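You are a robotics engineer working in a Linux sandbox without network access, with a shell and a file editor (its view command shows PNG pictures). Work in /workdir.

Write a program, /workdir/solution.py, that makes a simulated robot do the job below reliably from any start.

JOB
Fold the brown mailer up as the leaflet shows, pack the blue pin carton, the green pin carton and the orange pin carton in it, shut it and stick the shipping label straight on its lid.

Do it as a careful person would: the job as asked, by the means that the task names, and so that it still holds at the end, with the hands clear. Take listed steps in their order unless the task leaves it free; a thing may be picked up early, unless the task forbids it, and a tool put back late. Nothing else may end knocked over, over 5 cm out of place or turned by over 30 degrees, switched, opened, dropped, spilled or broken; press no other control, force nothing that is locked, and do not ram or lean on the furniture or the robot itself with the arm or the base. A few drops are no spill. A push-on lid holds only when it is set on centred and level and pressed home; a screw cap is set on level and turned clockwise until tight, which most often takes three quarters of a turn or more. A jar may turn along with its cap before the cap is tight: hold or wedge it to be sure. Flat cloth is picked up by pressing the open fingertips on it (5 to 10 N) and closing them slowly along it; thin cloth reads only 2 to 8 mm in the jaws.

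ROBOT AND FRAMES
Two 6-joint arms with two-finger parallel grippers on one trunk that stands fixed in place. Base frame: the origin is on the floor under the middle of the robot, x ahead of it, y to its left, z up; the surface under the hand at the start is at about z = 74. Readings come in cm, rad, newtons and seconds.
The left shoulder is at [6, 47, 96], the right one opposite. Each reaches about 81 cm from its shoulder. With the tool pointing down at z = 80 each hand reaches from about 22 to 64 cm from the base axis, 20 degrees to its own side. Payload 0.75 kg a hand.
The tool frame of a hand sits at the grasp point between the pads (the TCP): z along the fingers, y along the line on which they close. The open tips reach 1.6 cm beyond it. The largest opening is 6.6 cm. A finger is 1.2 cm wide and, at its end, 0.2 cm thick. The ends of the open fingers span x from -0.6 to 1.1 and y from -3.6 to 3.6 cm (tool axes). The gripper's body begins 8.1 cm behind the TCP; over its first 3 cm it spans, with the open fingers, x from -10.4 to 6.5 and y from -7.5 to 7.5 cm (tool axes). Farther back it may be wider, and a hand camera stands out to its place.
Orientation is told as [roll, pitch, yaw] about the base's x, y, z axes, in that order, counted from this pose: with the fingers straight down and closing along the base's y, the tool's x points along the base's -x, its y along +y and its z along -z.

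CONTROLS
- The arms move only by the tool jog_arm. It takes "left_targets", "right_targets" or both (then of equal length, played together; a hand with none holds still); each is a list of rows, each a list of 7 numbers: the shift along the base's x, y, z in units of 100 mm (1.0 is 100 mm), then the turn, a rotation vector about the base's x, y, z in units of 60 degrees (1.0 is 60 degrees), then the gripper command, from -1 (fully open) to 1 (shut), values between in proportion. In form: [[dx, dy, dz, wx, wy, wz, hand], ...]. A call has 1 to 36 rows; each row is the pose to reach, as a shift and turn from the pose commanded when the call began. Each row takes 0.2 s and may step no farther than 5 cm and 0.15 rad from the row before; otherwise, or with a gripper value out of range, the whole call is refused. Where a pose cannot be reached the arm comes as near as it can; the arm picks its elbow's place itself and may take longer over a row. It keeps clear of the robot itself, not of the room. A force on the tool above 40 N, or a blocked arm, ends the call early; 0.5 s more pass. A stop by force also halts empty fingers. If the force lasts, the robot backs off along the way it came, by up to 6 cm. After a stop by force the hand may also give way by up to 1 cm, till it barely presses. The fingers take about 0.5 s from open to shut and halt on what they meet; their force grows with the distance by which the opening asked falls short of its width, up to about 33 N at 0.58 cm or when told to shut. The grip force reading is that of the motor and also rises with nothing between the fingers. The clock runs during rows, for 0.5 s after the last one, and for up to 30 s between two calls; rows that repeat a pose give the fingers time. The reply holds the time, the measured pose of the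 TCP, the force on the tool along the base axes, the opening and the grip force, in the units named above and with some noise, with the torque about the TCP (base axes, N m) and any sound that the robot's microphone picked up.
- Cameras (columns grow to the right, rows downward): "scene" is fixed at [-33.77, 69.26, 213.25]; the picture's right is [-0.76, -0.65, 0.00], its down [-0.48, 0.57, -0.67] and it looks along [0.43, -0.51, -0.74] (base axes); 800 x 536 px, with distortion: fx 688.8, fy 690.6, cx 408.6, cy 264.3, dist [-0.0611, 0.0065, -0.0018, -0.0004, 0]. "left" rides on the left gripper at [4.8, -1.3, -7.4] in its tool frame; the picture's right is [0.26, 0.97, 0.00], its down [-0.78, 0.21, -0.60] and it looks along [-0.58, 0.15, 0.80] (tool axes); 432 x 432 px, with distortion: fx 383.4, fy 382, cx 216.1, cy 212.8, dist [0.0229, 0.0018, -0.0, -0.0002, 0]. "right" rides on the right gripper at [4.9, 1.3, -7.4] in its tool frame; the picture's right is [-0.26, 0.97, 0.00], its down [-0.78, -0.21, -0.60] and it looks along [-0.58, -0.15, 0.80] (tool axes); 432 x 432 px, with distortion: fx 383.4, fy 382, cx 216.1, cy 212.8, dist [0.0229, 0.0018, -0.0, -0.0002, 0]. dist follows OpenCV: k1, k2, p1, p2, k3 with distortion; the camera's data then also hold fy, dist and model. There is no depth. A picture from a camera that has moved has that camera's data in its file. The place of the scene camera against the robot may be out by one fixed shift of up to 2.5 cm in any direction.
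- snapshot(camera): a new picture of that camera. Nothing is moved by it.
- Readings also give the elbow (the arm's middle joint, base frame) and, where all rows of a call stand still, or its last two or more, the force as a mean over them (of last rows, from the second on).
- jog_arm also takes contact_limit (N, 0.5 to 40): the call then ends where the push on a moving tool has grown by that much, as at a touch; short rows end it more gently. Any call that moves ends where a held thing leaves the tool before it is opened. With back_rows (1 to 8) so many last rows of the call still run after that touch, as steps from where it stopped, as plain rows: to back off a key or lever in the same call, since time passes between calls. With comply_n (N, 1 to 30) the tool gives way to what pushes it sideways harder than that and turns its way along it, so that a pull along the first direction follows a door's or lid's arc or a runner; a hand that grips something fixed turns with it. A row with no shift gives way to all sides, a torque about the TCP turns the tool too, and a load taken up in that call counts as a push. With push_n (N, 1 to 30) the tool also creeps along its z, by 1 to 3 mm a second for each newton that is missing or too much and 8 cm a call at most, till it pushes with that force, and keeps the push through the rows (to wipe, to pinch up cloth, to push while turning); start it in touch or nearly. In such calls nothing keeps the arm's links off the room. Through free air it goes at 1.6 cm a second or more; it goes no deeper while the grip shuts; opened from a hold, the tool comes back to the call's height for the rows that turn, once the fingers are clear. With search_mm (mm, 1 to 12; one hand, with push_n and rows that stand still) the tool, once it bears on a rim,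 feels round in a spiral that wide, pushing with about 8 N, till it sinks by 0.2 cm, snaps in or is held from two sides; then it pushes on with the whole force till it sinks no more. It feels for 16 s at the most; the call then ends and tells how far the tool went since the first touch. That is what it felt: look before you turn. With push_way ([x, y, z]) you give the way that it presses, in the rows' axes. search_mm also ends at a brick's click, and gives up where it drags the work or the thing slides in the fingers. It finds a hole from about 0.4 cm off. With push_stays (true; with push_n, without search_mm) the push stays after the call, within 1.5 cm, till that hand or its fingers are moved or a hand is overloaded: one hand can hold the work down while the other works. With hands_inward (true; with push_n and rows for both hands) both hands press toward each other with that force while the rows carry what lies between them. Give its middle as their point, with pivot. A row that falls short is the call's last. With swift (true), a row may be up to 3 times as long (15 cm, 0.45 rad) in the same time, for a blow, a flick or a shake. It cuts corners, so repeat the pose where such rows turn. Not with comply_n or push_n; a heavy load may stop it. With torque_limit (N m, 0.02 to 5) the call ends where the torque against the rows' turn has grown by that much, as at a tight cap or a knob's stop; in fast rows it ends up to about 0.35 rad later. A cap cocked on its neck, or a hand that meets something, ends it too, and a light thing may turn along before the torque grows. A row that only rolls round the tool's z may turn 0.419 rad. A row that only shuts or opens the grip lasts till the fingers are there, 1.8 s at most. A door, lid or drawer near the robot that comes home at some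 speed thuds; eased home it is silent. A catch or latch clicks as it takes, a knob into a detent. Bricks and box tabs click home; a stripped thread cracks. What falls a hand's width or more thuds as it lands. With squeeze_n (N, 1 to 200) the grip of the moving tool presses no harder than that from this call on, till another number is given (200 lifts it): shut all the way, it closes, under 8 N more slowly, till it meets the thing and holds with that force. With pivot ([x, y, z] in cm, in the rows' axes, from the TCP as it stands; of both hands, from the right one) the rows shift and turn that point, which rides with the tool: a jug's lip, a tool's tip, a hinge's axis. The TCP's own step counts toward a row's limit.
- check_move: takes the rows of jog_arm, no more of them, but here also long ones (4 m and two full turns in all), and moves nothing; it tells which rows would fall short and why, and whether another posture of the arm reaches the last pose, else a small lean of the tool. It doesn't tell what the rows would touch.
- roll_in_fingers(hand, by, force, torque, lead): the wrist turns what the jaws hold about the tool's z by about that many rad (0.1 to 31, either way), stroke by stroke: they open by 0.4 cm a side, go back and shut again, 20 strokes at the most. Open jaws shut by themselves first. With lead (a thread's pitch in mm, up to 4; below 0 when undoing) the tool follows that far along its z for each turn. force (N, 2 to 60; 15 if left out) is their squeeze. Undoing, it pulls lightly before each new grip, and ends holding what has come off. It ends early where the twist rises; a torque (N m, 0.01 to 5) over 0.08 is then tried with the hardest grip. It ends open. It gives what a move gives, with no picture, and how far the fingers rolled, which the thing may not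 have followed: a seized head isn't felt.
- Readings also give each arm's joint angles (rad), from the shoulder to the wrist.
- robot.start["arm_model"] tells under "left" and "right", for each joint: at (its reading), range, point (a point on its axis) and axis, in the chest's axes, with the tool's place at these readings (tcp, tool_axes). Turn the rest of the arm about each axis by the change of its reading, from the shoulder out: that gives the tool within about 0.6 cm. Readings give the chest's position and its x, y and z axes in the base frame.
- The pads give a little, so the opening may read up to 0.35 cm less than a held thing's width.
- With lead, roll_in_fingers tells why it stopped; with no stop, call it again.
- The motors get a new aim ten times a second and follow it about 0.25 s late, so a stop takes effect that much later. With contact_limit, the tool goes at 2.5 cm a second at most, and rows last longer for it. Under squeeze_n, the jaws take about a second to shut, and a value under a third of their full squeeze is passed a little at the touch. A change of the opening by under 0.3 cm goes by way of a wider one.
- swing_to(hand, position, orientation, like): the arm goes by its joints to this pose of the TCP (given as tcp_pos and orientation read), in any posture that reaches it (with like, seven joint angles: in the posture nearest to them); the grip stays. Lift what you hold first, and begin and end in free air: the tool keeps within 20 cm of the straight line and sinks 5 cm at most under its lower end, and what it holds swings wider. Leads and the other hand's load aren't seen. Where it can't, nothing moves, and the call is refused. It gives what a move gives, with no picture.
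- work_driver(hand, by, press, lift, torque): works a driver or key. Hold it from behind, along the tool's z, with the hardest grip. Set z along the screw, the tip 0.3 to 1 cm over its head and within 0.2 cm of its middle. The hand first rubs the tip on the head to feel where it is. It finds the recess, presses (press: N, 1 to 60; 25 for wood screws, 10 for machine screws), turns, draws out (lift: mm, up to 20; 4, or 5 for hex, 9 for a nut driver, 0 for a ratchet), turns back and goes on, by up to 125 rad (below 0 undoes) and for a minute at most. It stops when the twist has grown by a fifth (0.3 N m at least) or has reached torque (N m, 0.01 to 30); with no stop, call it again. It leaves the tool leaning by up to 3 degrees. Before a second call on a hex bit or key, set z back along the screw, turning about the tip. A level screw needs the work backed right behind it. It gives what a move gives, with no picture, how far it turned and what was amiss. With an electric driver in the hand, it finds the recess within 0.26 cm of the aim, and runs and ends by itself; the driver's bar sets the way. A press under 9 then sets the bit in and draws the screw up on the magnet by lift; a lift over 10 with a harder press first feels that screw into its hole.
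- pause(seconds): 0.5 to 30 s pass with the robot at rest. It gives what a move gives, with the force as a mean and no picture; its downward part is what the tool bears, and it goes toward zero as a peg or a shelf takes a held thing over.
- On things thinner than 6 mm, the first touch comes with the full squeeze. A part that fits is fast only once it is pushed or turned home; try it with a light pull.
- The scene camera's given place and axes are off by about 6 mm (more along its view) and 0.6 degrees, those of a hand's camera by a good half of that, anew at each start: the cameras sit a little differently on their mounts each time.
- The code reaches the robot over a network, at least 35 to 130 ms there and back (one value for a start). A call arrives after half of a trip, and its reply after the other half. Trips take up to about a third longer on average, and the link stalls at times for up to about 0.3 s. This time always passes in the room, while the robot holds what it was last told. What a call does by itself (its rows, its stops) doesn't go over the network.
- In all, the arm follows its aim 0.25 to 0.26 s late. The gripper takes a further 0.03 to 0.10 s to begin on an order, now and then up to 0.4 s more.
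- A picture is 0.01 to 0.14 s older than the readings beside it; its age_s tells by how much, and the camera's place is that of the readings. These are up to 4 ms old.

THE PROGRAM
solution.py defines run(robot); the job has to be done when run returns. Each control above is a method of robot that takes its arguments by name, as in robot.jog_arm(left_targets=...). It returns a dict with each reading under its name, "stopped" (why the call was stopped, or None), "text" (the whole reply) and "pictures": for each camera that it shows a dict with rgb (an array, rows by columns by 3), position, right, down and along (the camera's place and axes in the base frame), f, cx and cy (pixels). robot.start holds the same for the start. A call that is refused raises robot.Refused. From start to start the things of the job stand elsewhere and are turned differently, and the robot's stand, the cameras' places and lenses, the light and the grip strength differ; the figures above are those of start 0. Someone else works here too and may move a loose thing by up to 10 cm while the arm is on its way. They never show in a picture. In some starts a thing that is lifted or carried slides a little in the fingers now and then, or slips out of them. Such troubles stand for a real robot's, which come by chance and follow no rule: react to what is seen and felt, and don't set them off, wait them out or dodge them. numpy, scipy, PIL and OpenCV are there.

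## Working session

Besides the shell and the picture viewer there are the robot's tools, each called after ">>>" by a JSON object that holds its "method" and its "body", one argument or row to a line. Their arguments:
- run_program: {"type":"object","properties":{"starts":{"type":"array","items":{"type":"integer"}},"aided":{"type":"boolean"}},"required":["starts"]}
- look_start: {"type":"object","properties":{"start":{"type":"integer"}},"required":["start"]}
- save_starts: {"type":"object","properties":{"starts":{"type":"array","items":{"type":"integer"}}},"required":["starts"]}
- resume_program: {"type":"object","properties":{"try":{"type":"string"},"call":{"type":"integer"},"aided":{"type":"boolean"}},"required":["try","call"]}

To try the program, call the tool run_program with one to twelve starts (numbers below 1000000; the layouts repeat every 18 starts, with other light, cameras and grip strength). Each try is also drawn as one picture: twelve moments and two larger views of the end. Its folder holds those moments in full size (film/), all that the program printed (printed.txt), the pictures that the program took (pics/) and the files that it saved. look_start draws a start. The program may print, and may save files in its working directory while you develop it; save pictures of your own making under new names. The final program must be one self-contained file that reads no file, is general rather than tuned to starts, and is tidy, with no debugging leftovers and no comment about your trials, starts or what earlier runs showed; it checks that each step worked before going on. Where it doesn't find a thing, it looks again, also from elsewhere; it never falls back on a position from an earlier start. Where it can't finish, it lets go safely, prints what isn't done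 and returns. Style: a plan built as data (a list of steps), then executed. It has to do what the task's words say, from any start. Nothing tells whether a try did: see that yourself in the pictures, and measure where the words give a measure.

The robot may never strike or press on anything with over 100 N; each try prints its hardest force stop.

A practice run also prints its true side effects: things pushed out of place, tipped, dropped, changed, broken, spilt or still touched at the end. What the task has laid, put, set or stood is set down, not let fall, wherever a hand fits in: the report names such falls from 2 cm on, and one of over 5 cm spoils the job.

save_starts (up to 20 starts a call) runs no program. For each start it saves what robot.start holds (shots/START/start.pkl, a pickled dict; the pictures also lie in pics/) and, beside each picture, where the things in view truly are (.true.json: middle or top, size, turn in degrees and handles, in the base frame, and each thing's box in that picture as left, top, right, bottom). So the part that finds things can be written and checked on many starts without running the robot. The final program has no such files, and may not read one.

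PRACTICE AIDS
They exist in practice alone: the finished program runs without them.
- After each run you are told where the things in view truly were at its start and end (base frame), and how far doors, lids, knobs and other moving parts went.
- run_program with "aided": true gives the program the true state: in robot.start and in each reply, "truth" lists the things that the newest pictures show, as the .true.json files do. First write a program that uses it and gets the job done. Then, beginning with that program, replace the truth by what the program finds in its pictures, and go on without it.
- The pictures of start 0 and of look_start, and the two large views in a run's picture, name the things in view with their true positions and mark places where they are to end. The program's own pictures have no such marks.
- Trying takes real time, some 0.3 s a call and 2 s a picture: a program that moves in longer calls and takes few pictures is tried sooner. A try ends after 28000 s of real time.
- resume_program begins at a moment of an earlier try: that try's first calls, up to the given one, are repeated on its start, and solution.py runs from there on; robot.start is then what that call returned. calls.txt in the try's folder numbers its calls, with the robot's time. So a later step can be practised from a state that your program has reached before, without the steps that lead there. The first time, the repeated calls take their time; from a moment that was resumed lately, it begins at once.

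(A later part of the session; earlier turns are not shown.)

```bash
cd /workdir/dev; sed -n 420,816p job.py
```

```text
    rocking = [shifted(tilted(flat, a) @ grip, 0.4 * UP) for a in np.linspace(0, tilt, 5)]
    arms.go(free=True, left=way(wall_grip(tilted(flat, tilt + 12), 'left', 0, 13), None, 6.6), right=way(None, ZERO))
    arms.go(step=2, angle=0.1, right=rocking)
    arms.go(step=2, hold=2, left=[wall_grip(raised, 'left', 0, 10), wall_grip(raised, 'left', 0), way(None, None, 2.0), way(None, None, 0.0)])
    if not job.has_card('left'):
        arms.go(left=[way(None, None, 4.0), wall_grip(tilted(flat, tilt + 12), 'left', 0, 13)])
        arms.go(right=rocking[::-1])
        drop_flap(job, 'right')
        job.holder = None
        raise Trouble('the left hand has missed the front wall')
    drop_flap(job, 'right')
    job.holder = 'left'
    path = [wall_grip(tilted(between(flat, goal, t), tilt * k), 'left', a) for t, k, a in ((0.4, 0.75, 20), (0.8, 0.4, 45), (1, 0.1, 75))]
    arms.go(step=2, left=path, right=[way(), way(), shifted(arms.aim['right'], [0, -3, 6])])
    job.tray = goal
    arms.go(step=1, hold=8, left=[way(wall_grip(goal, 'left', 90), -5 * UP), wall_grip(goal, 'left', 104)])
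    arms.go(step=1, left=wall_grip(goal, 'left', 90))
    bear_down(job, 'left', 14)
    job.look(['right'], 'tray', {'front': 87, 'back': job.folds['back'] - 12, 'right inner': 32})
    job.require('front', 70)


def upright(job, gain, limit):
    """The turn about its foot, in the mailer's frame, that sets the front wall upright."""
    foot, R = np.array([-5.65, 0, 0.15]), ry(np.radians(np.clip(gain * (86 - job.folds['front']), -limit, limit)))
    return pose(foot - R @ foot, R)


def shift_tray(job, x, y, force):
    """The hand that holds the front wall slides the mailer there, and bears down on it with this force."""
    arms, hand = job.arms, job.holder
    goal = level(x, job.lane if y is None else y, TABLE)
    arms.go(step=1.5, **{hand: [way(arms.at(hand), -3 * UP), goal @ upright(job, 1, 6) @ inv(job.tray) @ arms.at(hand)]})
    job.tray = goal
    if force:
        bear_down(job, hand, force)
        job.look([OTHER[hand]])


def release_wall(job):
    arms, hand = job.arms, job.holder
    arms.go(**{hand: [way(None, ZERO), way(None, None, 3.0), way(), arms.aim[hand] @ pose([0, 0, -7])]})
    arms.go(free=True, **{hand: aside(hand)})
    job.holder = None


def take_wall(job, hand):
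    arms = job.arms
    job.look([hand])
    grip = wall_grip(job.tray, hand, job.folds['front'] + 2, 5.0, 14, 6.0)
    arms.go(free=True, **{hand: [way(shifted(grip, job.toward([-2, SIDE[hand] * 4, 7])), ZERO, 3.5), shifted(grip, 5.5 * UP)]})
    arms.go(step=2, hold=2, **{hand: [grip, way(None, None, 0.0)]})
    job.require_card(hand)
    job.holder = hand
    job.look([OTHER[hand]])


# For each bend of an ear: the tool's azimuth, lean and roll, and the fingertip's height and distance from the crease.
EAR_WAYS = {
    'back': {-30: (77, 52, 104, 2.8, 4.4), 10: (86, 50, 106, 3.0, 4.4), 35: (94, 47, 109, 3.1, 4.4), 55: (101, 44, 112, 3.1, 4.3), 75: (103, 38, 123, 3.3, 4.3),
             95: (107, 41, 138, 3.3, 4.3), 115: (107, 51, 198, 3.4, 4.3), 135: (110, 53, 208, 3.2, 4.3), 155: (111, 55, 215, 2.9, 4.2)},
    'front': {-28: (105, 50, 135, 3.6, 4.3), 90: (96, 48, 135, 3.6, 4.3), 155: (80, 54, 135, 3.6, 4.3)}}


def fold_ear(job, hand, wall):
    """Sweeps the ear far in with the shut fingers, so that it springs back to a right angle."""
    arms, s, name = job.arms, SIDE[hand], f'{hand} {wall} ear'

    def finger(a, up=0.0):
        *lean, h, r = blend(a, EAR_WAYS[wall])
        point = [(5.65 + h) * (1 if wall == 'back' else -1), s * (10.49 + r * cos(a) + 0.6 * sin(a)), 0.15 + r * sin(a) - 0.6 * cos(a)]
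        return job.aimed(apply(panel_frames(job.folds)[wall], point) + [0, s * 0.015 * max(-a, 0), up], slant(*lean, s))
    start = finger(-50 if wall == 'back' else -28)
    outside = shifted(start, job.toward([0, s * 2, 4]))
    arms.go(free=True, **{hand: [way(shifted(outside, job.toward([0, s * 2, 6])), ZERO, 0.0), outside]})
    arms.go(step=2, **{hand: start})
    arms.go(step=1.3, hold=6, **{hand: [finger(a) for a in (-25, -5, 15, 35, 55, 75, 95, 115, 135, 155, 168)]})
    arms.go(step=1.5, **{hand: [finger(135), finger(115), finger(95), finger(72, 0.5)]})
    arms.go(**{hand: shifted(arms.aim[hand], job.toward([-1, s * 6, 7]))})
    job.look([hand], 'tray', {name: 86})
    job.require(name, 65)


def raise_side(job, hand):
    """Lifts the side wall to upright by its flap, which starts its crease, and lets it sink back half way."""
    arms, s = job.arms, SIDE[hand]

    def grip(outer, flap, r, lean=12, width=0.0):
        along, normal = -np.array([0, s * cos(flap), sin(flap)]), np.array([0, sin(flap), -s * cos(flap)])
        hinge = np.array([-3.5, s * (10.82 + 7.31 * cos(outer)), 0.15 + 7.31 * sin(outer)])
        R = turn(normal * np.radians(-lean)) @ tool(along, normal)
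        return way(job.aimed(hinge - r * along, R, TIP + [0, s * max(width - 0.3, 0) / 2, 0]), None, width)
    pinch_flaps(job, [hand], -3.0, 0)
    arms.go(step=1.5, hold=2, **{hand: [grip(25, 64, 3.8, 3), grip(55, 70, 3.9, 5), grip(88, 82, 3.9)]})
    arms.go(step=2, **{hand: [grip(56, 76, 3.9), grip(50, 74, 3.9, 12, 3.0), grip(48, 72, 9.5, 12, 4.0)]})
    job.folds.update({hand + ' outer': 39, hand + ' inner': 24})


def square_walls(job, hand):
    """Nudges the back wall and turns the front wall upright, so that the side wall can close over their ears."""
    arms, holder = job.arms, job.holder
    arms.go(free=True, **{hand: [way(shifted(arms.aim[hand], job.toward([-3, SIDE[hand] * 10, 1])), ZERO, 0.0), behind_back(job, hand, 62, v=24)]})
    arms.go(**{hand: [behind_back(job, hand, a) for a in (62, 80, 97, 97, 70)] + [behind_back(job, hand, 70, v=24)]})
    job.look([hand], 'walls', {'back': 85, hand + ' outer': 39, hand + ' inner': 24})
    job.require(hand + ' outer', 25)
    if abs(job.folds['front'] - 85.5) > 2:
        arms.go(hold=1, **{holder: job.tray @ upright(job, 0.75, 7) @ inv(job.tray) @ arms.aim[holder]})
        job.look([hand], 'walls')


# For each bend of the side flap: the tool's lean outward and backward, and the outer fingertip's depth and place along the wall.
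CALIPER = {65: (50, 10, 2.3, -2.0), 80: (40, 11, 2.3, -2.0), 95: (26, 15, 2.3, -1.8), 110: (20, 17, 2.5, -1.5),
           130: (15, 22, 3.1, -1.0), 160: (8, 26, 3.1, -0.4), 180: (0, 28, 3.1, 0)}


def caliper(job, hand, bend, width=None, out=0.0, up=0.0, steeper=0.0):
    """The jaws astride the side wall's top, one tip on the outer wall and one on the flap, which is bent in so far."""
    s = SIDE[hand]
    lean, back, depth, u = blend(bend, CALIPER)
    R = rx(-s * np.radians(lean - steeper)) @ ry(-np.radians(back)) @ DOWN
    if width is None:
        width = min((depth * sin(bend) + 0.33 + np.interp(bend, (65, 180), (0, 0.6))) / -cos(bend + lean), 6.6)
    return way(job.aimed([u, s * (11.0 + out), 7.5 - depth + up], R, TIP + [0, s * width / 2, 0]), None, width)


def astride(job, hand, lean, slack=0.0, down=0.0, reach=1.3, up=0.0):
    """The inner pad across the side wall's top edge and the outer fingertip against the wall."""
    s = SIDE[hand]
    R = rx(-s * np.radians(lean)) @ ry(-np.radians(np.interp(lean, (0, 55), (26, 8)))) @ DOWN
    apart = (0.95 + reach * sin(abs(lean))) / cos(lean)
    T = job.aimed([-0.5, s * 10.0, 7.7 + up], R, TIP - [0, s * (apart + max(slack, 0)) / 2, reach])
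    return way(T, job.toward([0, -s * down * lean / 160, -down]), max(apart + slack, 0.0))


def roll_side(job, hand):
    """Rolls the side wall over the ears and squeezes its flap down inside."""
    arms = job.arms
    arms.go(free=True, **{hand: caliper(job, hand, 65, 1, 12.5, 6.5, 10)})
    arms.go(step=2, **{hand: [caliper(job, hand, 65, *k) for k in ((1, 11, 1, 10), (1, 8, -2.0, 4), (3, 5.5, -1.6), (6.6, 3.5, -1.0))]})
    for stage in ((65,), (80, 95), (110, 130), (145, 160)):
        arms.go(step=1.2, **{hand: [caliper(job, hand, bend) for bend in stage]})
    arms.options = {'squeeze_n': 24}
    arms.go(step=1, hold=3, **{hand: [astride(job, hand, 10, 0.6, reach=2.6), astride(job, hand, 10, -2, 4, 2.6)]})
    arms.go(step=0.3, angle=0.05, hold=2, **{hand: [astride(job, hand, 8, -2, 26, 2.8), astride(job, hand, 0, -2, 30, 3.6)]})
    thickness = arms.opening(hand)
    arms.options = {'squeeze_n': 200}
    arms.go(**{hand: [astride(job, hand, 0, -2, 0, 3.6), astride(job, hand, 0, 1.5, 0, 3.6)]})
    job.folds.update({hand + ' outer': 90, hand + ' top': 70, hand + ' inner': 105})
    if not 0.6 < thickness < 1.6:
        raise Trouble(f'the {hand} wall has not closed')


def bear_on(job, hand, stages):
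    """Presses stage by stage, each from where the hand has got to; tells whether the tabs were heard to click."""
    arms, slip = job.arms, np.zeros(3)
    for stage in stages:
        arms.go(step=0.5, angle=0.09, hold=1, **{hand: [way(shifted(T, slip), *rest) for T, *rest in (astride(job, hand, *k) for k in stage)]})
        slip += arms.at(hand)[:3, 3] - arms.aim[hand][:3, 3]
        if 'click' in arms.reply['text']:
            return True
    return False


def lock_side(job, hand):
    """Flattens the side wall's top and pushes the flap down till its tabs click into the base."""
    arms = job.arms
    arms.go(step=1.2, **{hand: [astride(job, hand, 15, 1.5, reach=2.2, up=0.3), astride(job, hand, 40, 1.5, up=1.0),
                                astride(job, hand, 63, 0.6, reach=1.0, up=1.3), astride(job, hand, 63, -0.5, 3, 1.0, 0.8)]})
    locked = bear_on(job, hand, ([(63, -0.5, 12, 1.0, 0.3), (62, 0.3, 30, 1.0)], [(57, 0.3, 33, 1.0)], [(52, 0.2, 33, 1.0)], [(47, 0.1, 32, 1.0)]))
    arms.go(step=1.2, **{hand: [astride(job, hand, 47, 0.8, 0, 1.0, 0.3), astride(job, hand, 20, 1.5, 0, 2.2), astride(job, hand, 3, 1.3, 0, 3.2)]})
    if not locked:
        arms.options = {'squeeze_n': 24}
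        arms.go(hold=4, **{hand: astride(job, hand, 3, -2, 0, 3.2)})
        locked = bear_on(job, hand, [[(lean, -2, down, 3.2)] for lean, down in ((6, 24), (2, 29), (6, 31), (0, 33), (5, 34), (-2, 34), (8, 34))])
    arms.options = {'squeeze_n': 200}
    arms.go(**{hand: [way(None, ZERO), way(None, None, 3.0), way(), astride(job, hand, 0, 2, up=5)]})
    if not locked:
        raise Trouble(f'the {hand} wall has not clicked home')
    job.folds.update({hand + ' top': 80, hand + ' inner': 100})
    job.look([hand])


# ---- Packing ----

def pack_carton(job):
    """Sets the next carton down in the tray, on those that are in it already."""
    arms = job.arms
    colour = min((c for c in COLOURS if c not in job.packed), key=lambda c: job.cartons[c][1, 3])
    job.look(['left'])
    find_carton(job, colour)
    now, rest = job.cartons[colour], CARD + 0.85 + CARTON[2] * len(job.packed)
    holds = [hold for hold in carton_holds((14, 0, -10)) if handy(now @ hold) and gap(now @ hold, level(0, 0, 0, -90) @ carton_holds([0])[0])[1] < 2.4]
    if not holds:
        raise Trouble(f'the {colour} carton is out of reach')

    def spot(u, v, z):
        return job.tray @ pose([u, v, z], ry(-np.radians(3))) @ level(0, 0, 0, -90 if holds[0][0, 0] < 0 else 90) @ holds[0]
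    grip = grasp_carton(job, colour, holds[0])
    arms.go(left=[way(shifted(grip, 2.6 * UP), 3 * UP), spot(-4, 26, 3.5), spot(-4, 22, 10.3), spot(-3, 0, 10.3), spot(-0.9, 0, 9.8)])
    require_carton(job)
    arms.settle('left')
    arms.go(step=1.5, left=[spot(-0.7, 0, rest + 0.5), way(spot(-0.7, 0, rest), -2 * UP)])
    arms.go(step=2, left=[way(None, ZERO, 3.6), way(), spot(-0.9, 0, 9), spot(-4, 6, 11)])
    job.packed.append(colour)


# ---- Shutting ----

def fold_tuck(job):
    """Takes the tuck flap, starts the lid's crease with it and then folds it over."""
    arms = job.arms

    def grip(lid, a, back=0.0):
        R = tool([-cos(65), -sin(65), 0], UP)
        return job.on_panel('tuck', {'lid': lid, 'tuck': a}) @ pose(np.array([28.2, 8.0, 0.15]) - back * R[:, 2], R)
    job.look(['left'], 'lid')
    lid, tuck = job.folds['lid'], job.folds['tuck']
    arms.go(free=True, left=[way(shifted(grip(lid, tuck, 7), [-4, 4, 0]), ZERO, 5.0), grip(lid, tuck, 7)])
    arms.go(step=2, hold=2, left=[grip(lid, tuck), way(None, None, 1.5), way(None, None, 0.0)])
    job.require_card('left')
    arms.go(step=1.5, hold=2, left=[way(grip(b, 0), -5 * UP) for b in (15, 30, 45)])
    arms.go(step=2, left=[grip(b, 0) for b in (25, 5, -8)])
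    arms.go(step=1.5, left=[way(grip(-3, a), ZERO) for a in range(20, 121, 20)])
    arms.go(step=2, left=[grip(-3, 95), grip(-3, 72), way(None, None, 4.0), way(), grip(0, 68, 7)])
    job.look(HANDS, 'lid', {'tuck': 54, 'lid': 5})
    job.require('tuck', 35)


def start_wings(job):
    """Pinches both wings of the lid and starts their creases."""
    arms = job.arms

    def grip(hand, a, back=0.0, by=ZERO):
        R = tool([-sin(68), -cos(68), 0], -UP)
        T = job.on_panel(hand + ' wing', {hand + ' wing': a}) @ mirror(hand, pose(np.array([18.8, 14.5, 0.15]) - back * R[:, 2], R))
        return shifted(T, job.toward(np.multiply(by, [1, SIDE[hand], 1])))
    now = {h: job.folds[h + ' wing'] for h in HANDS}
    arms.go(free=True, **{h: [way(grip(h, now[h], 6, [0, 8, 2]), ZERO, 5.0), grip(h, now[h], 1, [0, 5, 1])] for h in HANDS})
    arms.go(step=2, hold=2, **{h: [grip(h, now[h]), way(None, None, 1.5), way(None, None, 0.0)] for h in HANDS})
    job.require_card(*HANDS)
    arms.go(step=1.5, **{h: [grip(h, a) for a in (20, 40, 60)] for h in HANDS})
    arms.go(step=2, **{h: [grip(h, 35), way(None, None, 4.5), way(), grip(h, 30, 1, [-2, 5, 1])] for h in HANDS})
    job.look(HANDS, 'lid', {h + ' wing': 28 for h in HANDS})
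    for hand in HANDS:
        job.require(hand + ' wing', 12)


def guide_wings(job):
    """Holds the wings bent in while tipping the lid forward, till they stand inside the side walls."""
    arms, now = job.arms, job.folds['lid']

    def vee(hand, a, lid, clear=0.0, off=0.15, r=3.3):
        steep, askew = blend(a + lid, {30: (33, 14), 110: (21, 13), 160: (19, 22)})
        R = tool([-sin(steep), -cos(askew) * cos(steep), sin(askew) * cos(steep)], [0, sin(askew), cos(askew)])
        point = np.array([20, 9.7 + r * cos(a) + off * sin(a), 0.15 + r * sin(a) - off * cos(a)])
        width = np.clip((point[2] + clear) / R[2, 1], 0, 6.6)
        return way(job.on_panel('lid', {'lid': lid}) @ mirror(hand, tip(point, R, TIP + [0, width / 2, 0])), None, width)
    arms.go(free=True, **{h: vee(h, -15, now, 3, 0.5, 9) for h in HANDS})
    arms.go(step=1.5, **{h: [vee(h, -5, now, 3, 0.8, 4)] + [vee(h, a, now, c) for a, c in ((30, 2), (65, 1.5), (90, 1), (110, 0.3))] for h in HANDS})
    arms.go(step=1.2, hold=2, **{h: [vee(h, 110, lid) for lid in (12, 25, 38, 52)] for h in HANDS})
    arms.go(step=1.5, **{h: [vee(h, 95, 42, 1.0), vee(h, 80, 36, 2.5, 3), vee(h, 60, 32, 2.5, 7)] for h in HANDS})
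    job.look(HANDS, 'lid', {'lid': 29, **{h + ' wing': 88 for h in HANDS}})
    for hand in HANDS:
        job.require(hand + ' wing', 75)


def shut_lid(job):
    """With one fingertip on the lid and one on the tuck flap, steers the flap in behind the front wall and presses the lid home."""
    arms, now = job.arms, job.folds['lid']

    def spot(name, lid, tuck, u, off):
        return apply(panel_frames({**job.folds, 'lid': lid, 'tuck': tuck})[name], [u, 3.0, -off])

    def vee(lid, tuck, off=0.0, r=3.8):
        A, B = spot('lid', lid, tuck, 20.4, off), spot('tuck', lid, tuck, 23.88 + r, off)
        y = unit(A - B)
        z = turn(-y * np.radians(np.interp(lid + tuck, (100, 180), (38, 0)))) @ np.cross(-y, V)
        return way(job.aimed((A + B) / 2, tool(z * -np.sign(z[2]), y)), None, min(np.linalg.norm(B - A), 6.6))

    def on_lid(lid, off=0.0, force=0.0):
        return way(job.aimed(spot('lid', lid, 0, 22.3, off), ry(-np.radians(12)) @ rz(np.pi / 2) @ DOWN, TIP + [0, 0.5, 0]), -force * UP, 1.0)
    arms.go(free=True, left=way(shifted(vee(now, 64, 0.8)[0], [0, 4, 6]), ZERO, 6.6), right=aside('right'))
    arms.go(step=1.5, left=[vee(now, 64, 0.8), vee(38, 70), vee(42, 90), vee(46, 122)])
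    arms.go(step=1, left=[vee(55, 122), vee(63, 120)])
    arms.go(step=1, left=[vee(68, 105, r=2.0), vee(73, 98, 0.2, 0.2)])
    arms.go(step=0.6, hold=2, left=[on_lid(78), on_lid(90, force=5), on_lid(92, force=16)])
    arms.go(step=1, left=[on_lid(90), on_lid(90, 7)])
    job.look(HANDS, 'box', {'lid': 90, 'tuck': 90})
    job.require('lid', 84)


# ---- Labelling ----

def label_grip(label, azimuth=75, elevation=25, back=0.0):
    """The jaws on the label's near right corner."""
    R = tool([cos(azimuth) * cos(elevation), sin(azimuth) * cos(elevation), -sin(elevation)], UP)
    return label @ tip(np.array([-4.5, -2.2, 0]) - back * R[:, 2] * [1, 1, 0], R)


def take_label(job):
    """Pinches the corner of the label that stands out from the feeder and peels it off."""
    arms = job.arms
    find_label(job)
    label = job.label
    slants = [(75, 25), (80, 25), (80, 32), (80, 40), (85, 45), (70, 45)]
    lean = next((k for k in slants if all(roomy('right', label_grip(label, *k, back)) for back in (0, 4))), slants[-1])
    arms.go(free=True, right=[way(shifted(label_grip(label, *lean, 4), 8 * UP), ZERO, 3.0), label_grip(label, *lean, 4)])
    arms.settle('right')
    arms.go(step=1.5, hold=2, right=[label_grip(label, *lean), way(None, None, 1.2), way(None, None, 0.0)])
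    arms.go(step=0.7, right=[label_grip(label @ pose(by), *lean) for by in ([-1, 0, 3], [-2, 0, 9])])


def lid_middle(job):
    return job.tray @ pose([0.1, 0, 7.5])


def label_on_lid(job):
    """The label's pose against the middle of the lid, as the left camera sees both."""
    pictures = []
    for view in SIGHTS['box']:
        pictures += job.photograph(left=job.sight('left', *view))
        job.locate(pictures, {})
        found = find_block(pictures, 'label', LABEL, lid_middle(job)[:3, 3] + 0.15 * UP, 6)
        if found is not None:
            return inv(lid_middle(job)) @ found
    raise Trouble('the label is not on the lid')


def lay_label(job):
    """Lays the label on the lid, shifts it till it lies straight and in the middle, pins it there and lets go."""
    arms, aim = job.arms, lid_middle(job)
    arms.go(right=[label_grip(level(40, -28, 92)), label_grip(aim @ pose([2.0, 2.2, 8]))])
    arms.settle('right')
    arms.go(step=0.7, right=[label_grip(aim @ pose(by)) for by in ([2.0, 2.2, 6], [1.1, 1.3, 4.5], [0.45, 0.6, 3], [0, 0, 1])])
    for _ in range(4):
        off = label_on_lid(job)
        if np.linalg.norm(off[:2, 3]) < 0.4 and abs(heading(off)) < 1.5:
            break
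        aim = lid_middle(job) @ inv(level(*off[:2, 3], 0, heading(off))) @ inv(lid_middle(job)) @ aim
        arms.go(step=0.5, angle=0.05, right=label_grip(aim @ pose(UP)))
    press(job, 10, 4.0, left=lid_middle(job) @ tip([2.0, 2.0, 0], slant(100, 25, 90)))
    arms.go(step=0.5, right=[way(label_grip(aim @ pose(1.4 * UP)), None, 1.2), way(), label_grip(aim @ pose(1.2 * UP), back=4)])
    arms.go(right=label_grip(aim @ pose(5 * UP), back=10))
    arms.go(free=True, right=aside('right'))
    lift_off(job, 'left', rise=2)


def stick_label(job):
    """Presses the label down all over, from its middle outward."""
    arms = job.arms

    def dab(u, width, up, force=0.0):
        return way(lid_middle(job) @ tip([u, 0, up], slant(180, 8, 0)), -force * UP, width)
    arms.go(free=True, left=dab(0, 2.2, 2))
    for width in (2.2, 6.0):
        arms.go(step=1.2, left=[w for u in (0, -1.6, -3.2, -4.8, 1.6, 3.2, 4.8) for w in (dab(u, width, 1.0), dab(u, width, 0, 9), way(), dab(u, width, 1.0))])
    lift_off(job, 'left')
    off = label_on_lid(job)
    if abs(heading(off)) > 8:
        raise Trouble('the label is askew')


def stand_clear(job):
    job.arms.go(free=True, **{h: way(aside(h), ZERO, 6.6) for h in HANDS})


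# ---- The plan ----

def side_steps(hand):
    return [(fold_ear, hand, 'back'), (fold_ear, hand, 'front'), (raise_side, hand), (square_walls, hand), (roll_side, hand), (lock_side, hand)]


PLAN = [(survey,), (make_room,), (place_blank,), (squeeze_flaps,), (start_back,), (crease_back,), (take_front,),
        (shift_tray, 42, None, 25), *side_steps('right'), (shift_tray, 38, 0, 0), (release_wall,), (take_wall, 'right'),
        (shift_tray, 42, -2, 25), *side_steps('left'), (shift_tray, 37.5, 2.5, 0), (release_wall,),
        (pack_carton,), (pack_carton,), (pack_carton,), (fold_tuck,), (start_wings,), (guide_wings,), (shut_lid,),
        (take_label,), (lay_label,), (stick_label,), (stand_clear,)]


def recover(job):
    """Backs the hands off from what they were doing; one that holds the mailer stays."""
    arms = job.arms
    free = [h for h in HANDS if h != job.holder]
    arms.options = {'squeeze_n': 200}
    arms.go(hold=1, **{h: way(arms.at(h), ZERO, min(arms.opening(h) + 2.5, 6.6)) for h in free})
    arms.go(**{h: shifted(arms.aim[h], 6 * UP - 5 * arms.aim[h][:3, 2]) for h in free})


def carry_out(job, action, *args):
    for _ in range(3):
        try:
            action(job, *args)
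            return True
        except (Trouble, job.robot.Refused) as trouble:
            print(f'{action.__name__}: {trouble}')
            recover(job)
    return False
```

```bash
cd /workdir/dev; cat arms.py e1.py dev2.py mk2.py model.py; cat sl.sh
```

```text
U, V, UP = np.eye(3)
ZERO = np.zeros(3)
STIFFNESS = np.array([75.0, 265, 227, 70, 108, 15])
PLAY = np.radians([0.3, 0.55, 0.4, 0.17, 0.1, 0.33])
TIP = np.array([0.5, 0, 1.6])
HULL = np.array([(x, s * y, z) for x, y, z in ((0.5, 3.6, 1.6), (2, 7.5, -7), (-2, 7.5, -7), (6.6, 2.5, -7.2), (-10.4, 2.2, -9.6), (-10.4, 2.2, -14.3)) for s in (1, -1)])


class Trouble(Exception):
    """A step cannot go on as planned."""


def jacobian(hand, q):
    T, J = forward(hand, q), np.zeros((6, 6))
    for j in range(6):
        U = forward(hand, q + 1e-5 * np.eye(6)[j])
        spin = U[:3, :3] @ T[:3, :3].T
        J[:, j] = np.r_[(U[:3, 3] - T[:3, 3]) / 100, spin[2, 1], spin[0, 2], spin[1, 0]] / 1e-5
    return J


def sag(hand, q, J):
    """How far each soft joint has to be aimed beyond q to bear the arm's own weight."""
    T, shoulder, elbow, wrist = forward(hand, q, True)
    centre = T[:3, 3] - T[:3, 2] * 10
    torque = np.array([np.cross(centre - o, 7 * UP) @ J[3:, j] for j, o in enumerate([shoulder, shoulder, elbow] + [wrist] * 3)])
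    torque *= [1, 1, 1.4, 1.1, 0.75, 1]
    torque[1] += np.cross(elbow - shoulder, 5.5 * UP) @ J[3:, 1]
    return torque / 100 / [55, 265, 250, 65, 130, 15]


def reachable(hand, T):
    q = inverse(hand, T)
    return q is not None and (q > Q_LOW).all() and (q < Q_HIGH).all()


def roomy(hand, T):
    """Whether the hand takes this pose with ease and clear of the robot's stand."""
    if not reachable(hand, T):
        return False
    q, hull = inverse(hand, T), apply(T, HULL)
    stretch = np.linalg.norm(T[:3, 3] - WRIST * T[:3, 2] - [6, 47 * SIDE[hand], 96])
    return 18 < stretch < 58.5 and 0.3 < q[4] < 2.1 and abs(q[5]) < 2.9 and ((hull[:, 0] > 20.5) | (hull[:, 2] > 84.5)).all()


def joints(hand, T):
    """The joint angles for this pose, or for one close to it."""
    home = unit([6, 47 * SIDE[hand], 96] - T[:3, 3] + WRIST * T[:3, 2])
    for back in np.arange(0, 3, 0.5):
        q = inverse(hand, shifted(T, back * home))
        if q is not None and (q > Q_LOW - 0.1).all() and (q < Q_HIGH + 0.1).all():
            return np.clip(q, Q_LOW, Q_HIGH)
    raise Trouble(f'the {hand} hand cannot reach {T[:3, 3].round(1)}')


def between(A, B, t):
    return pose(A[:3, 3] + t * (B[:3, 3] - A[:3, 3]), turn(t * rotvec(B[:3, :3] @ A[:3, :3].T)) @ A[:3, :3])


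def gap(A, B):
    return np.linalg.norm(A[:3, 3] - B[:3, 3]), np.linalg.norm(rotvec(B[:3, :3] @ A[:3, :3].T))


def tool(along, closing):
    z = unit(along)
    y = unit(np.asarray(closing, float) - z * np.dot(closing, z))
    return np.c_[np.cross(y, z), y, z]


def slant(azimuth, lean, roll, side=1.0):
    """Tool axes: rolled about the vertical, then with the wrist leaning toward the azimuth; mirrored for side -1."""
    return turn(np.radians(lean) * np.array([-sin(side * azimuth), cos(side * azimuth), 0])) @ rz(np.radians(side * roll)) @ DOWN


def tip(point, R, spot=TIP):
    """The tool pose with orientation R that brings this spot of the fingers to the point."""
    return pose(np.asarray(point, float) - R @ spot, R)


def shifted(T, by):
    return pose(T[:3, 3] + by, T[:3, :3])


def way(pose=None, push=None, width=None):
    """A waypoint: tool pose, force to exert there and opening of the jaws; None keeps what was."""
    return pose, push, width


class Arms:
    """Drives both soft arms along waypoints, making up for sag, joint friction and the forces they are to exert."""

    def __init__(self, robot):
        self.robot, self.carrying, self.options = robot, False, {}
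        self.offset = {h: np.zeros(6) for h in HANDS}
        self.bias = {h: np.zeros(6) for h in HANDS}
        self.read(robot.start)
        self.aim = {h: self.at(h) for h in HANDS}
        self.push = {h: ZERO for h in HANDS}
        self.width = {h: min(self.opening(h), 6.6) for h in HANDS}
        self.command = {h: pose(forward(h, q + sag(h, q, jacobian(h, q)))[:3, 3], DOWN) for h, q in self.q.items()}

    def read(self, reply):
        self.reply = reply
        self.raw = {h: pose(reply[h + '_tcp_pos'], from_rpy(reply[h + '_orientation'])) for h in HANDS}
        self.q = {h: inverse(h, self.raw[h]) for h in HANDS}

    def at(self, hand):
        return forward(hand, self.q[hand] + self.offset[hand])

    def opening(self, hand):
        return self.reply[hand + '_grip_width']

    def force(self, hand):
        return np.array(self.reply[hand + '_ft_force'])

    def pause(self, seconds):
        self.read(self.robot.pause(seconds=seconds))

    def go(self, step=3.5, angle=0.12, hold=0, free=False, **paths):
        """Plays the hands' waypoints together, at most step cm and angle rad a row; free moves go swiftly by the joints."""
        if free:
            step, angle = 6.0, 0.24
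            self.bias.update({h: np.zeros(6) for h in paths})
        paths = {h: [way(w) if isinstance(w, np.ndarray) else w for w in (p if isinstance(p, list) else [p])] for h, p in paths.items()}
        now = {h: (self.aim[h], self.push[h], self.width[h]) for h in HANDS}
        rows = {h: [] for h in HANDS}
        for i in range(max(map(len, paths.values()))):
            goal = {h: tuple(a if b is None else np.asarray(b, float) for a, b in zip(now[h], (paths.get(h, [])[i:] or [way()])[0])) for h in HANDS}
            track = {h: self.track(h, now[h][0], goal[h][0], free) for h in HANDS}
            pace = [np.max([gap(track[h](t), track[h](t + 0.25)) for t in (0, 0.25, 0.5, 0.75)], 0) * 4 / [step, angle] for h in HANDS]
            count = int(max(np.max(pace), *(np.linalg.norm(goal[h][1] - now[h][1]) / 6 for h in HANDS)) - 1e-6) + 1
            for h in HANDS:
                (_, f0, w0), (_, f1, w1) = now[h], goal[h]
                rows[h] += [(track[h](t), f0 + t * (f1 - f0), w0 + t * (w1 - w0)) for t in np.arange(1, count + 1) / count]
            now = goal
        commands = {h: self.commands(h, rows[h] + rows[h][-1:] * hold, h in paths) for h in HANDS}
        for h in HANDS:
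            self.aim[h], self.push[h], self.width[h] = now[h]
        for first in range(0, len(commands['left']), 36):
            self.send({h: commands[h][first:first + 36] for h in HANDS}, free)

    @staticmethod
    def track(hand, A, B, by_joints):
        if not by_joints:
            return lambda t: between(A, B, t)
        qa, qb = joints(hand, A), joints(hand, B)

        def at(t):
            return pose(A[:3, 3] + t * (B[:3, 3] - A[:3, 3]), forward(hand, qa + t * (qb - qa))[:3, :3])
        return at

    def commands(self, hand, rows, moving):
        last_q, last_push, play, out = self.q[hand] + self.offset[hand], self.push[hand], np.zeros(6), []
        for T, push, width in rows:
            q = joints(hand, T)
            J = jacobian(hand, q)
            if moving:
                play = np.clip(play + 3 * (q - last_q) + J[:3].T @ (push - last_push) / STIFFNESS, -PLAY, PLAY)
            last_q, last_push = q, push
            lead = play + sag(hand, q, J) + self.bias[hand] + J[:3].T @ push / STIFFNESS
            out.append((forward(hand, q - self.offset[hand] + lead), float(np.clip(1 - width / 3.3, -1, 1))))
        return out

    def send(self, commands, swift, tries=3):
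        targets = {}
        for h, rows in commands.items():
            start = self.command[h]
            targets[h + '_targets'] = [[*map(float, (T[:3, 3] - start[:3, 3]) / 10), *map(float, rotvec(T[:3, :3] @ start[:3, :3].T) / np.radians(60)), grip]
                                       for T, grip in rows]
        self.read(self.robot.jog_arm(**targets, swift=swift, **self.options))
        self.options = {}
        self.command = {h: rows[-1][0] for h, rows in commands.items()}
        stop = self.reply['stopped']
        if stop:
            self.command = {h: self.holding(h) for h in HANDS}
            if 'left the tool' in stop and not self.carrying and tries:
                row = int(re.search(r'row (\d+)', stop + ' row 1').group(1))
                return self.send({h: rows[min(row, len(rows)) - 1:] for h, rows in commands.items()}, True, tries - 1)
            for h in HANDS:
                self.aim[h], self.push[h] = self.at(h), ZERO
            raise Trouble(f'the arms were stopped: {stop}')

    def holding(self, hand):
        """The command under which the arm stays where it is read, with the force that is read."""
        q = self.q[hand]
        J = jacobian(hand, q)
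        return forward(hand, q + sag(hand, q, J) - J.T @ np.r_[self.force(hand), self.reply[hand + '_ft_torque']] / STIFFNESS)

    def settle(self, *hands, within=0.25):
        """Corrects what is left between aim and reading while the hands hang free."""
        off = [h for h in hands if gap(self.at(h), self.aim[h])[0] > within]
        for h in off:
            self.bias[h] = self.bias[h] + 0.75 * (inverse(h, self.aim[h]) - self.offset[h] - self.q[h])
        if off:
            self.go(**{h: self.aim[h] for h in off})
def flatten_top(job, hand):
    arms, s = job.arms, SIDE[hand]

    def backing(swing, up, down=0.0, thrust=4.0):
        R = rz(s * np.radians(swing)) @ rx(-s * np.radians(32)) @ ry(np.radians(np.interp(swing, (0, 72), (-18, 6)))) @ DOWN
        return way(job.aimed([-2.4, s * 10.97, 5.7 + up], R, np.array([np.interp(swing, (0, 30), (0.5, 1.1)), s * 2.4, 1.6])), job.toward([0, -s * thrust, -down]), 4.8)

    def pressing(swing, tilt, down, thrust):
        T, spot = arms.at(hand), TIP - [0, s * 2.5, 0]
        return way(tip(apply(T, spot), turn(job.toward(np.radians([s * tilt, 0, s * swing]))) @ T[:3, :3], spot), job.toward([0, -s * thrust, -down]))
    arms.go(step=1.2, **{hand: [astride(job, hand, 15, 1.5, reach=2.2, up=0.3), backing(0, 0.8), backing(40, 0.9), backing(72, 0.9)]})
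    arms.go(step=0.5, hold=1, **{hand: backing(72, 0, 14, 5)})
    arms.go(angle=0.08, **{hand: pressing(-15, 0, 16, 6)})
    arms.go(**{hand: pressing(0, 0, 26, 9)})
    arms.go(**{hand: pressing(0, 5, 32, 7)})
    arms.go(**{hand: pressing(0, 4, 33, 4)})
    arms.go(angle=0.08, **{hand: pressing(10, -6, 12, 5)})
    arms.go(step=0.5, **{hand: backing(72, 0.9)})
    arms.go(step=1.2, **{hand: [backing(40, 0.9), backing(0, 0.8)]})


def lock_side(job, hand):
    arms = job.arms
    flatten_top(job, hand)
    arms.go(step=1.2, **{hand: [caliper(job, hand, bend) for bend in (110, 130, 145, 160)]})
    arms.go(step=1.2, **{hand: astride(job, hand, 3, 1.0, 0, 3.2)})
    arms.options = {'squeeze_n': 24}
    arms.go(hold=4, **{hand: astride(job, hand, 3, -2, 0, 3.2)})
    locked = bear_on(job, hand, [[(lean, -2, down, 3.2)] for lean, down in ((6, 24), (2, 29), (6, 31), (0, 33))])
    arms.options = {'squeeze_n': 200}
    arms.go(**{hand: [way(None, ZERO), way(None, None, 3.0), way(), astride(job, hand, 0, 2, up=5)]})
PLAN=[(globals()[p[0].__name__],*p[1:]) for p in PLAN]


import pickle, builtins, sys, traceback
np.set_printoptions(precision=2,suppress=True,linewidth=200)
_out=open('out.txt','w')
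def print(*a,**k): builtins.print(*a,file=_out,flush=True,**k)
SHORT={'front wall':'front','back wall':'back','lid':'lid','tuck flap':'tuck'}
for _s in HANDS:
    for _n,_k in(('outer wall','outer'),('wall top','top'),('inner wall','inner'),('front ear','front ear'),('back ear','back ear'),('lid wing','wing')): SHORT[_s+' '+_n]=_s+' '+_k
ab=lambda k:k if ' ' not in k else k[0].upper()+''.join(w[0] for w in k.split()[1:])
class Tap:
    def __init__(s,robot): s.r=robot; s.start=robot.start; s.Refused=robot.Refused; s.n=0; s.truth={t['name']:t for t in robot.start.get('truth',[])}; s.fresh=set()
    def __getattr__(s,n):
        def f(**k):
            r=getattr(s.r,n)(**k); s.n+=1; s.truth.update({t['name']:t for t in r.get('truth',[])}); s.fresh={t['name'] for t in r.get('truth',[])}
            extra=[l for l in r['text'].split('\n') if l.strip() and not l.startswith(('left_','right_','chest','clock','left joints','right joints','stops so'))]
            if extra and n!='snapshot': print('   !',s.n,extra)
            return r
        return f
def truth_of(R):
    t=R.truth; m=t.get('brown mailer')
    if m is None: return None,{},set()
    return level(m['centre'][0],m['centre'][1],74.0,(m['yaw']+270)%360-180),{k:t['brown mailer '+n]['now'] for n,k in SHORT.items() if 'brown mailer '+n in t},{k for n,k in SHORT.items() if 'brown mailer '+n in R.fresh}
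_go=Arms.go
def go(s,**k):
    fr=sys._getframe(1); name=fr.f_code.co_name
    try: _go(s,**k)
    finally:
        if name not in('photograph','settle'):
            R=s.robot; o=f' .[{R.n}] {name}:{fr.f_lineno-JOB0}'
            for h in HANDS:
                if h in k or s.push[h].any(): o+=f' {h[0]}: e{(s.at(h)[:3,3]-s.aim[h][:3,3]).round(1)} F{s.force(h).round(0)} w{s.opening(h)}'
            B,f,fresh=truth_of(R)
            if B is not None: o+=f" | {B[:2,3]} y{heading(B):.0f} t{R.truth['brown mailer']['tilt']:.0f} "+' '.join(f"{ab(k)}{'=' if k in fresh else '~'}{v:.0f}" for k,v in f.items() if abs(v)>1.5)
            print(o)
Arms.go=go
LOOKS=[]; _locate=Job.locate; _fit=fit_mailer; FITS=[]
def fit_mailer(*a,**k): FITS.append(_fit(*a,**k)); return FITS[-1]
def locate(job,pictures,expected):
    prior=(job.tray,dict(job.folds)); FITS.clear(); ok=_locate(job,pictures,expected); B,f,fresh=truth_of(job.robot); fit=min(FITS,key=lambda f:f.flaw)
    LOOKS.append(dict(step=job.step,call=job.robot.n,pics=[(p.camera.hand,p.rgb,p.q) for p in pictures],prior=prior,expected=expected,true=(B,f,fresh),ok=ok,fit=tuple(fit._replace(folds=dict(fit.folds)))))
    o=f'LOOK {len(LOOKS)-1} [{job.robot.n}] {"".join(p.camera.hand[0] for p in pictures)} ok={ok} flaw={fit.flaw:.3f} m={fit.matched} sh={fit.share:.2f}'
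    if B is None: print(o,fit.tray[:2,3],f'y{heading(fit.tray):.1f}',' '.join(f'{ab(k)}={v:.0f}' for k,v in fit.folds.items() if abs(v)>4)); return ok
    e=fit.tray[:2,3]-B[:2,3]; ey=heading(fit.tray)-heading(B); ef={k:fit.folds[k]-f[k] for k in fresh}
    print(o,f'e{e} y{ey:.1f}',' '.join(f'{ab(k)}={f[k]:.0f}{v:+.0f}' for k,v in sorted(ef.items()) if abs(v)>4 or k in('front','back')))
    if OVERRIDE:
        if not ok or np.linalg.norm(e)>1.2 or abs(ey)>3: job.tray=B; job.folds={**prior[1],**expected,**{k:f[k] for k in fresh}}; print('   OVERRIDE pose'); ok=True
        for k,v in ef.items():
            if abs(job.folds[k]-f[k])>(3 if k=='front' else 8): job.folds[k]=f[k]; print('   OVERRIDE',k)
    return ok
Job.locate=locate
_fb=find_block; BLOCKS=[]
def find_block(pictures,name,size,middle,span):
    T=_fb(pictures,name,size,middle,span); t=TAP.truth.get('shipping label' if name=='label' else name+' pin carton')
    BLOCKS.append(dict(call=TAP.n,pics=[(p.camera.hand,p.rgb,p.q) for p in pictures],args=(name,size,middle,span),T=T,true=t))
    print('BLOCK',len(BLOCKS)-1,name,None if T is None else (T[:2,3],round(heading(T))),t and (t['centre'],(t['yaw']+90*(name=='label')+90)%180-90,t['tilt'])); return T
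_fit_block=fit_block
def fit_block(pictures,name,size,T,*r):
    o=_fit_block(pictures,name,size,T,*r); t=TAP.truth.get(name+' pin carton')
    if r: BLOCKS.append(dict(call=TAP.n,pics=[(p.camera.hand,p.rgb,p.q) for p in pictures],args=(name,size,T),T=o[0],true=t)); print('HOVER',len(BLOCKS)-1,name,T[:2,3],o[0][:2,3],round(heading(o[0])),np.round(o[1:],2),t and (t['centre'],(t['yaw']+90)%180-90))
    return o
def run(robot):
    global TAP
    RESUME=min(RESUMES,key=lambda r:abs(r[0]-robot.start['clock'])) if RESUMES and robot.start['clock']>1 else None
    if RESUME: Camera.__init__=lambda *a:None
    tap=TAP=Tap(robot); job=Job(tap); a=job.arms; marks={}
    if RESUME:
        tap.n,da,dj,dc,tr=pickle.loads(RESUME[1]); a.__dict__.update(da); job.__dict__.update(dj); tap.truth={**tr,**tap.truth}
        for h in HANDS: job.cameras[h].__dict__.update(dc[h])
    def cams(): return {h:{**c.__dict__,'lens':{k:v for k,v in c.lens.items() if k!='rgb'},'open_view':np.asarray(c.open_view).astype(bool)} for h,c in job.cameras.items()}
    def mark(n):
        marks[n]=pickle.dumps((tap.n,{k:v for k,v in a.__dict__.items() if k not in('robot','reply','raw','q')},{k:v for k,v in job.__dict__.items() if k not in('arms','robot','cameras')},cams(),tap.truth))
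        print('==',n,'call',tap.n,'t',a.reply['clock']); job.step=n
    try:
        names=['_'.join([p[0].__name__]+[str(x).replace(' ','') for x in p[1:]]) for p in PLAN]
        names=[n+('' if n not in names[:i] else str(names[:i].count(n)+1)) for i,n in enumerate(names)]
        for n,p in list(zip(names,PLAN))[names.index(RESUME[2]) if RESUME else 0:][:NSTEPS]:
            mark(n)
            if n==STOP: break
            if not RETRY and p[0] not in(make_room,pack_carton): p[0](job,*p[1:])
            elif not carry_out(job,*p): print('GAVE UP'); break
            if n=='survey': print('lane',job.lane,{h:np.degrees(a.offset[h]).round(1) for h in HANDS})
        else: mark('end')
    except Exception:
        print('FAIL',traceback.format_exc()[-400:]); mark('fail')
    finally: pickle.dump(marks,open('marks.pkl','wb')); pickle.dump((cams(),LOOKS,BLOCKS),open('looks.pkl','wb'))
# python3 mk2.py [override] [retry] [% stop] [# nsteps] [@ TRY:mark[:first] ...] [+ extra.py]
import sys,pickle,glob,re
a=sys.argv[1:]; res=[]; stop=None; extra=''; n=99
if '+' in a: i=a.index('+'); extra=open(a[i+1]).read(); a=a[:i]+a[i+2:]
if '%' in a: i=a.index('%'); stop=a[i+1]; a=a[:i]+a[i+2:]
if 'n' in a: i=a.index('n'); n=int(a[i+1]); a=a[:i]+a[i+2:]
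if '@' in a:
    i=a.index('@')
    for spec in a[i+1:]:
        t,m,*first=spec.split(':'); first=(first or [m])[0]
        d=sorted(glob.glob(f'/workdir/runs/{t}')+glob.glob(f'/workdir/runs/{t}_*'))[0]; M=pickle.load(open(d+'/marks.pkl','rb'))
        st=list(pickle.loads(M[m])); snaps={int(l.split()[0].rstrip(':.')) for l in open(d+'/calls.txt') if 'snapshot' in l}
        while st[0] in snaps: st[0]-=1
        clock=float(re.search(rf'^== {re.escape(m)} call \d+ t (\S+)',open(d+'/out.txt').read(),re.M).group(1))
        res.append((clock,pickle.dumps(tuple(st)),first)); print('try',d.split('/')[-1],'call',st[0],'t',clock)
    a=a[:i]
lib=''.join(open(f).read() for f in ['kin.py','arms.py','model.py','see.py'])
open('/workdir/solution.py','w').write(f'RESUMES={res!r}; STOP={stop!r}; NSTEPS={n}; OVERRIDE={"override" in a}; RETRY={"retry" in a}; JOB0={lib.count(chr(10))+1}\n'+lib+open('job.py').read()+extra+open('dev2.py').read())


def mirrored(half):
    return half + [(u, -v) for u, v in half[::-1]]


def mailer_panels():
    """Name -> (parent, point on the crease, crease axis, outline) in the flat blank: u toward the lid, v to the left."""
    panels = {
        'base': (None, (0, 0), (0, 1), mirrored([(-5.65, 10.82), (5.65, 10.82)])),
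        'front': ('base', (-5.65, 0), (0, 1), mirrored([(-12.95, 10.52), (-5.65, 10.52)])),
        'back': ('base', (5.65, 0), (0, -1), mirrored([(5.65, 10.52), (12.96, 10.52)])),
        'lid': ('back', (12.96, 0), (0, -1), mirrored([(12.96, 9.65), (23.88, 9.65)])),
        'tuck': ('lid', (23.88, 0), (0, -1), mirrored([(23.88, 9.17), (28.2, 9.17), (29.3, 8.88), (30.1, 8.07), (30.4, 6.97)]))}
    ear = [(5.98, 10.49), (5.98, 15.35), (6.35, 15.73), (11.15, 15.73), (12.55, 13.4), (12.75, 10.49)]
    wing = [(13.25, 9.7), (13.65, 11.15), (14.3, 12.5), (15.2, 13.7), (16.45, 14.85), (18.05, 16.05), (20.95, 16.05), (23.1, 9.7)]
    for hand, s in SIDE.items():
        for name, parent, v0, outline in (
                ('front ear', 'front', 10.49, [(-u, v) for u, v in ear[::-1]]), ('back ear', 'back', 10.49, ear), ('wing', 'lid', 9.7, wing),
                ('outer', 'base', 10.82, [(-5.82, 10.82), (-5.82, 18.13), (5.82, 18.13), (5.82, 10.82)]),
                ('top', hand + ' outer', 18.13, [(-5.4, 18.13), (-5.4, 18.82), (5.4, 18.82), (5.4, 18.13)]),
                ('inner', hand + ' top', 18.82, [(-5.37, 18.82), (-5.12, 25.97), (5.12, 25.97), (5.37, 18.82)])):
            panels[hand + ' ' + name] = (parent, (0, s * v0), (s, 0), [(u, s * v) for u, v in outline][::int(s)])
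    return panels


PANELS = mailer_panels()
CARD = 0.3


def panel_frames(folds):
    """For each panel, the motion from the flat blank to its place when the creases stand at these angles (degrees)."""
    frames = {}
    for name, (parent, point, axis, _) in PANELS.items():
        R, p = turn(np.radians(folds.get(name, 0.0)) * np.r_[axis, 0.0]), np.r_[point, CARD / 2]
        frames[name] = frames.get(parent, np.eye(4)) @ pose(p - R @ p, R)
    return frames
#!/bin/bash
# sl.sh RUN from to keep-regex : slice of a log with fewer creases
for d in /workdir/runs/$1*; do echo "## ${d##*/}"; awk -v a="^== $2" -v b="^== $3" '$0~a{p=1} ($0~b && $3!="" && b!="^== "){if(p&&!($0~a))p=0} p' $d/out.txt | python3 -c "
import sys,re
keep=re.compile(r'''$4''' or '.'); hand='$5'
for l in sys.stdin:
    l=l.rstrip()
    if l.startswith(' .') and '|' in l:
        a,b=l.split('|'); w=b.split(); i=next(k for k,x in enumerate(w) if x.startswith('t') and x[1:].isdigit())
        if hand=='l': a=re.sub(r' r: .*','',a)
        if hand=='r': a=re.sub(r' l: .*? r:',' r:',a)
        l=a+'|'+' '.join(w[:i+1]+[x for x in w[i+1:] if keep.match(x)])
        l=re.sub(r'\s+',' ',l).replace('. ',' ').replace('.]',']').replace('[ ','[')
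    print(l[:210].replace('; the commanded pose is now the measured one','').replace(' (the readings are from after the stop)',''))
"; done
```

```bash
cd /workdir/dev; ls /workdir/runs | tail -16; for r in 078 079 080 081 082 083; do ./sl.sh $r squeeze_flaps start_back 'Li|Ri|Lt|Rt' | cut -c1-190 | head -12; done
```

```text
076_start3
076_start7
077_start0
077_start10
077_start13
077_start2
077_start5
077_start7
078_start13
079_start10
080_start13
081_start10
082_start13
083_start10
084_start13
085_start10
## 078_start13
## 079_start10
## 080_start13
## 081_start10
## 082_start13
## 083_start10
```

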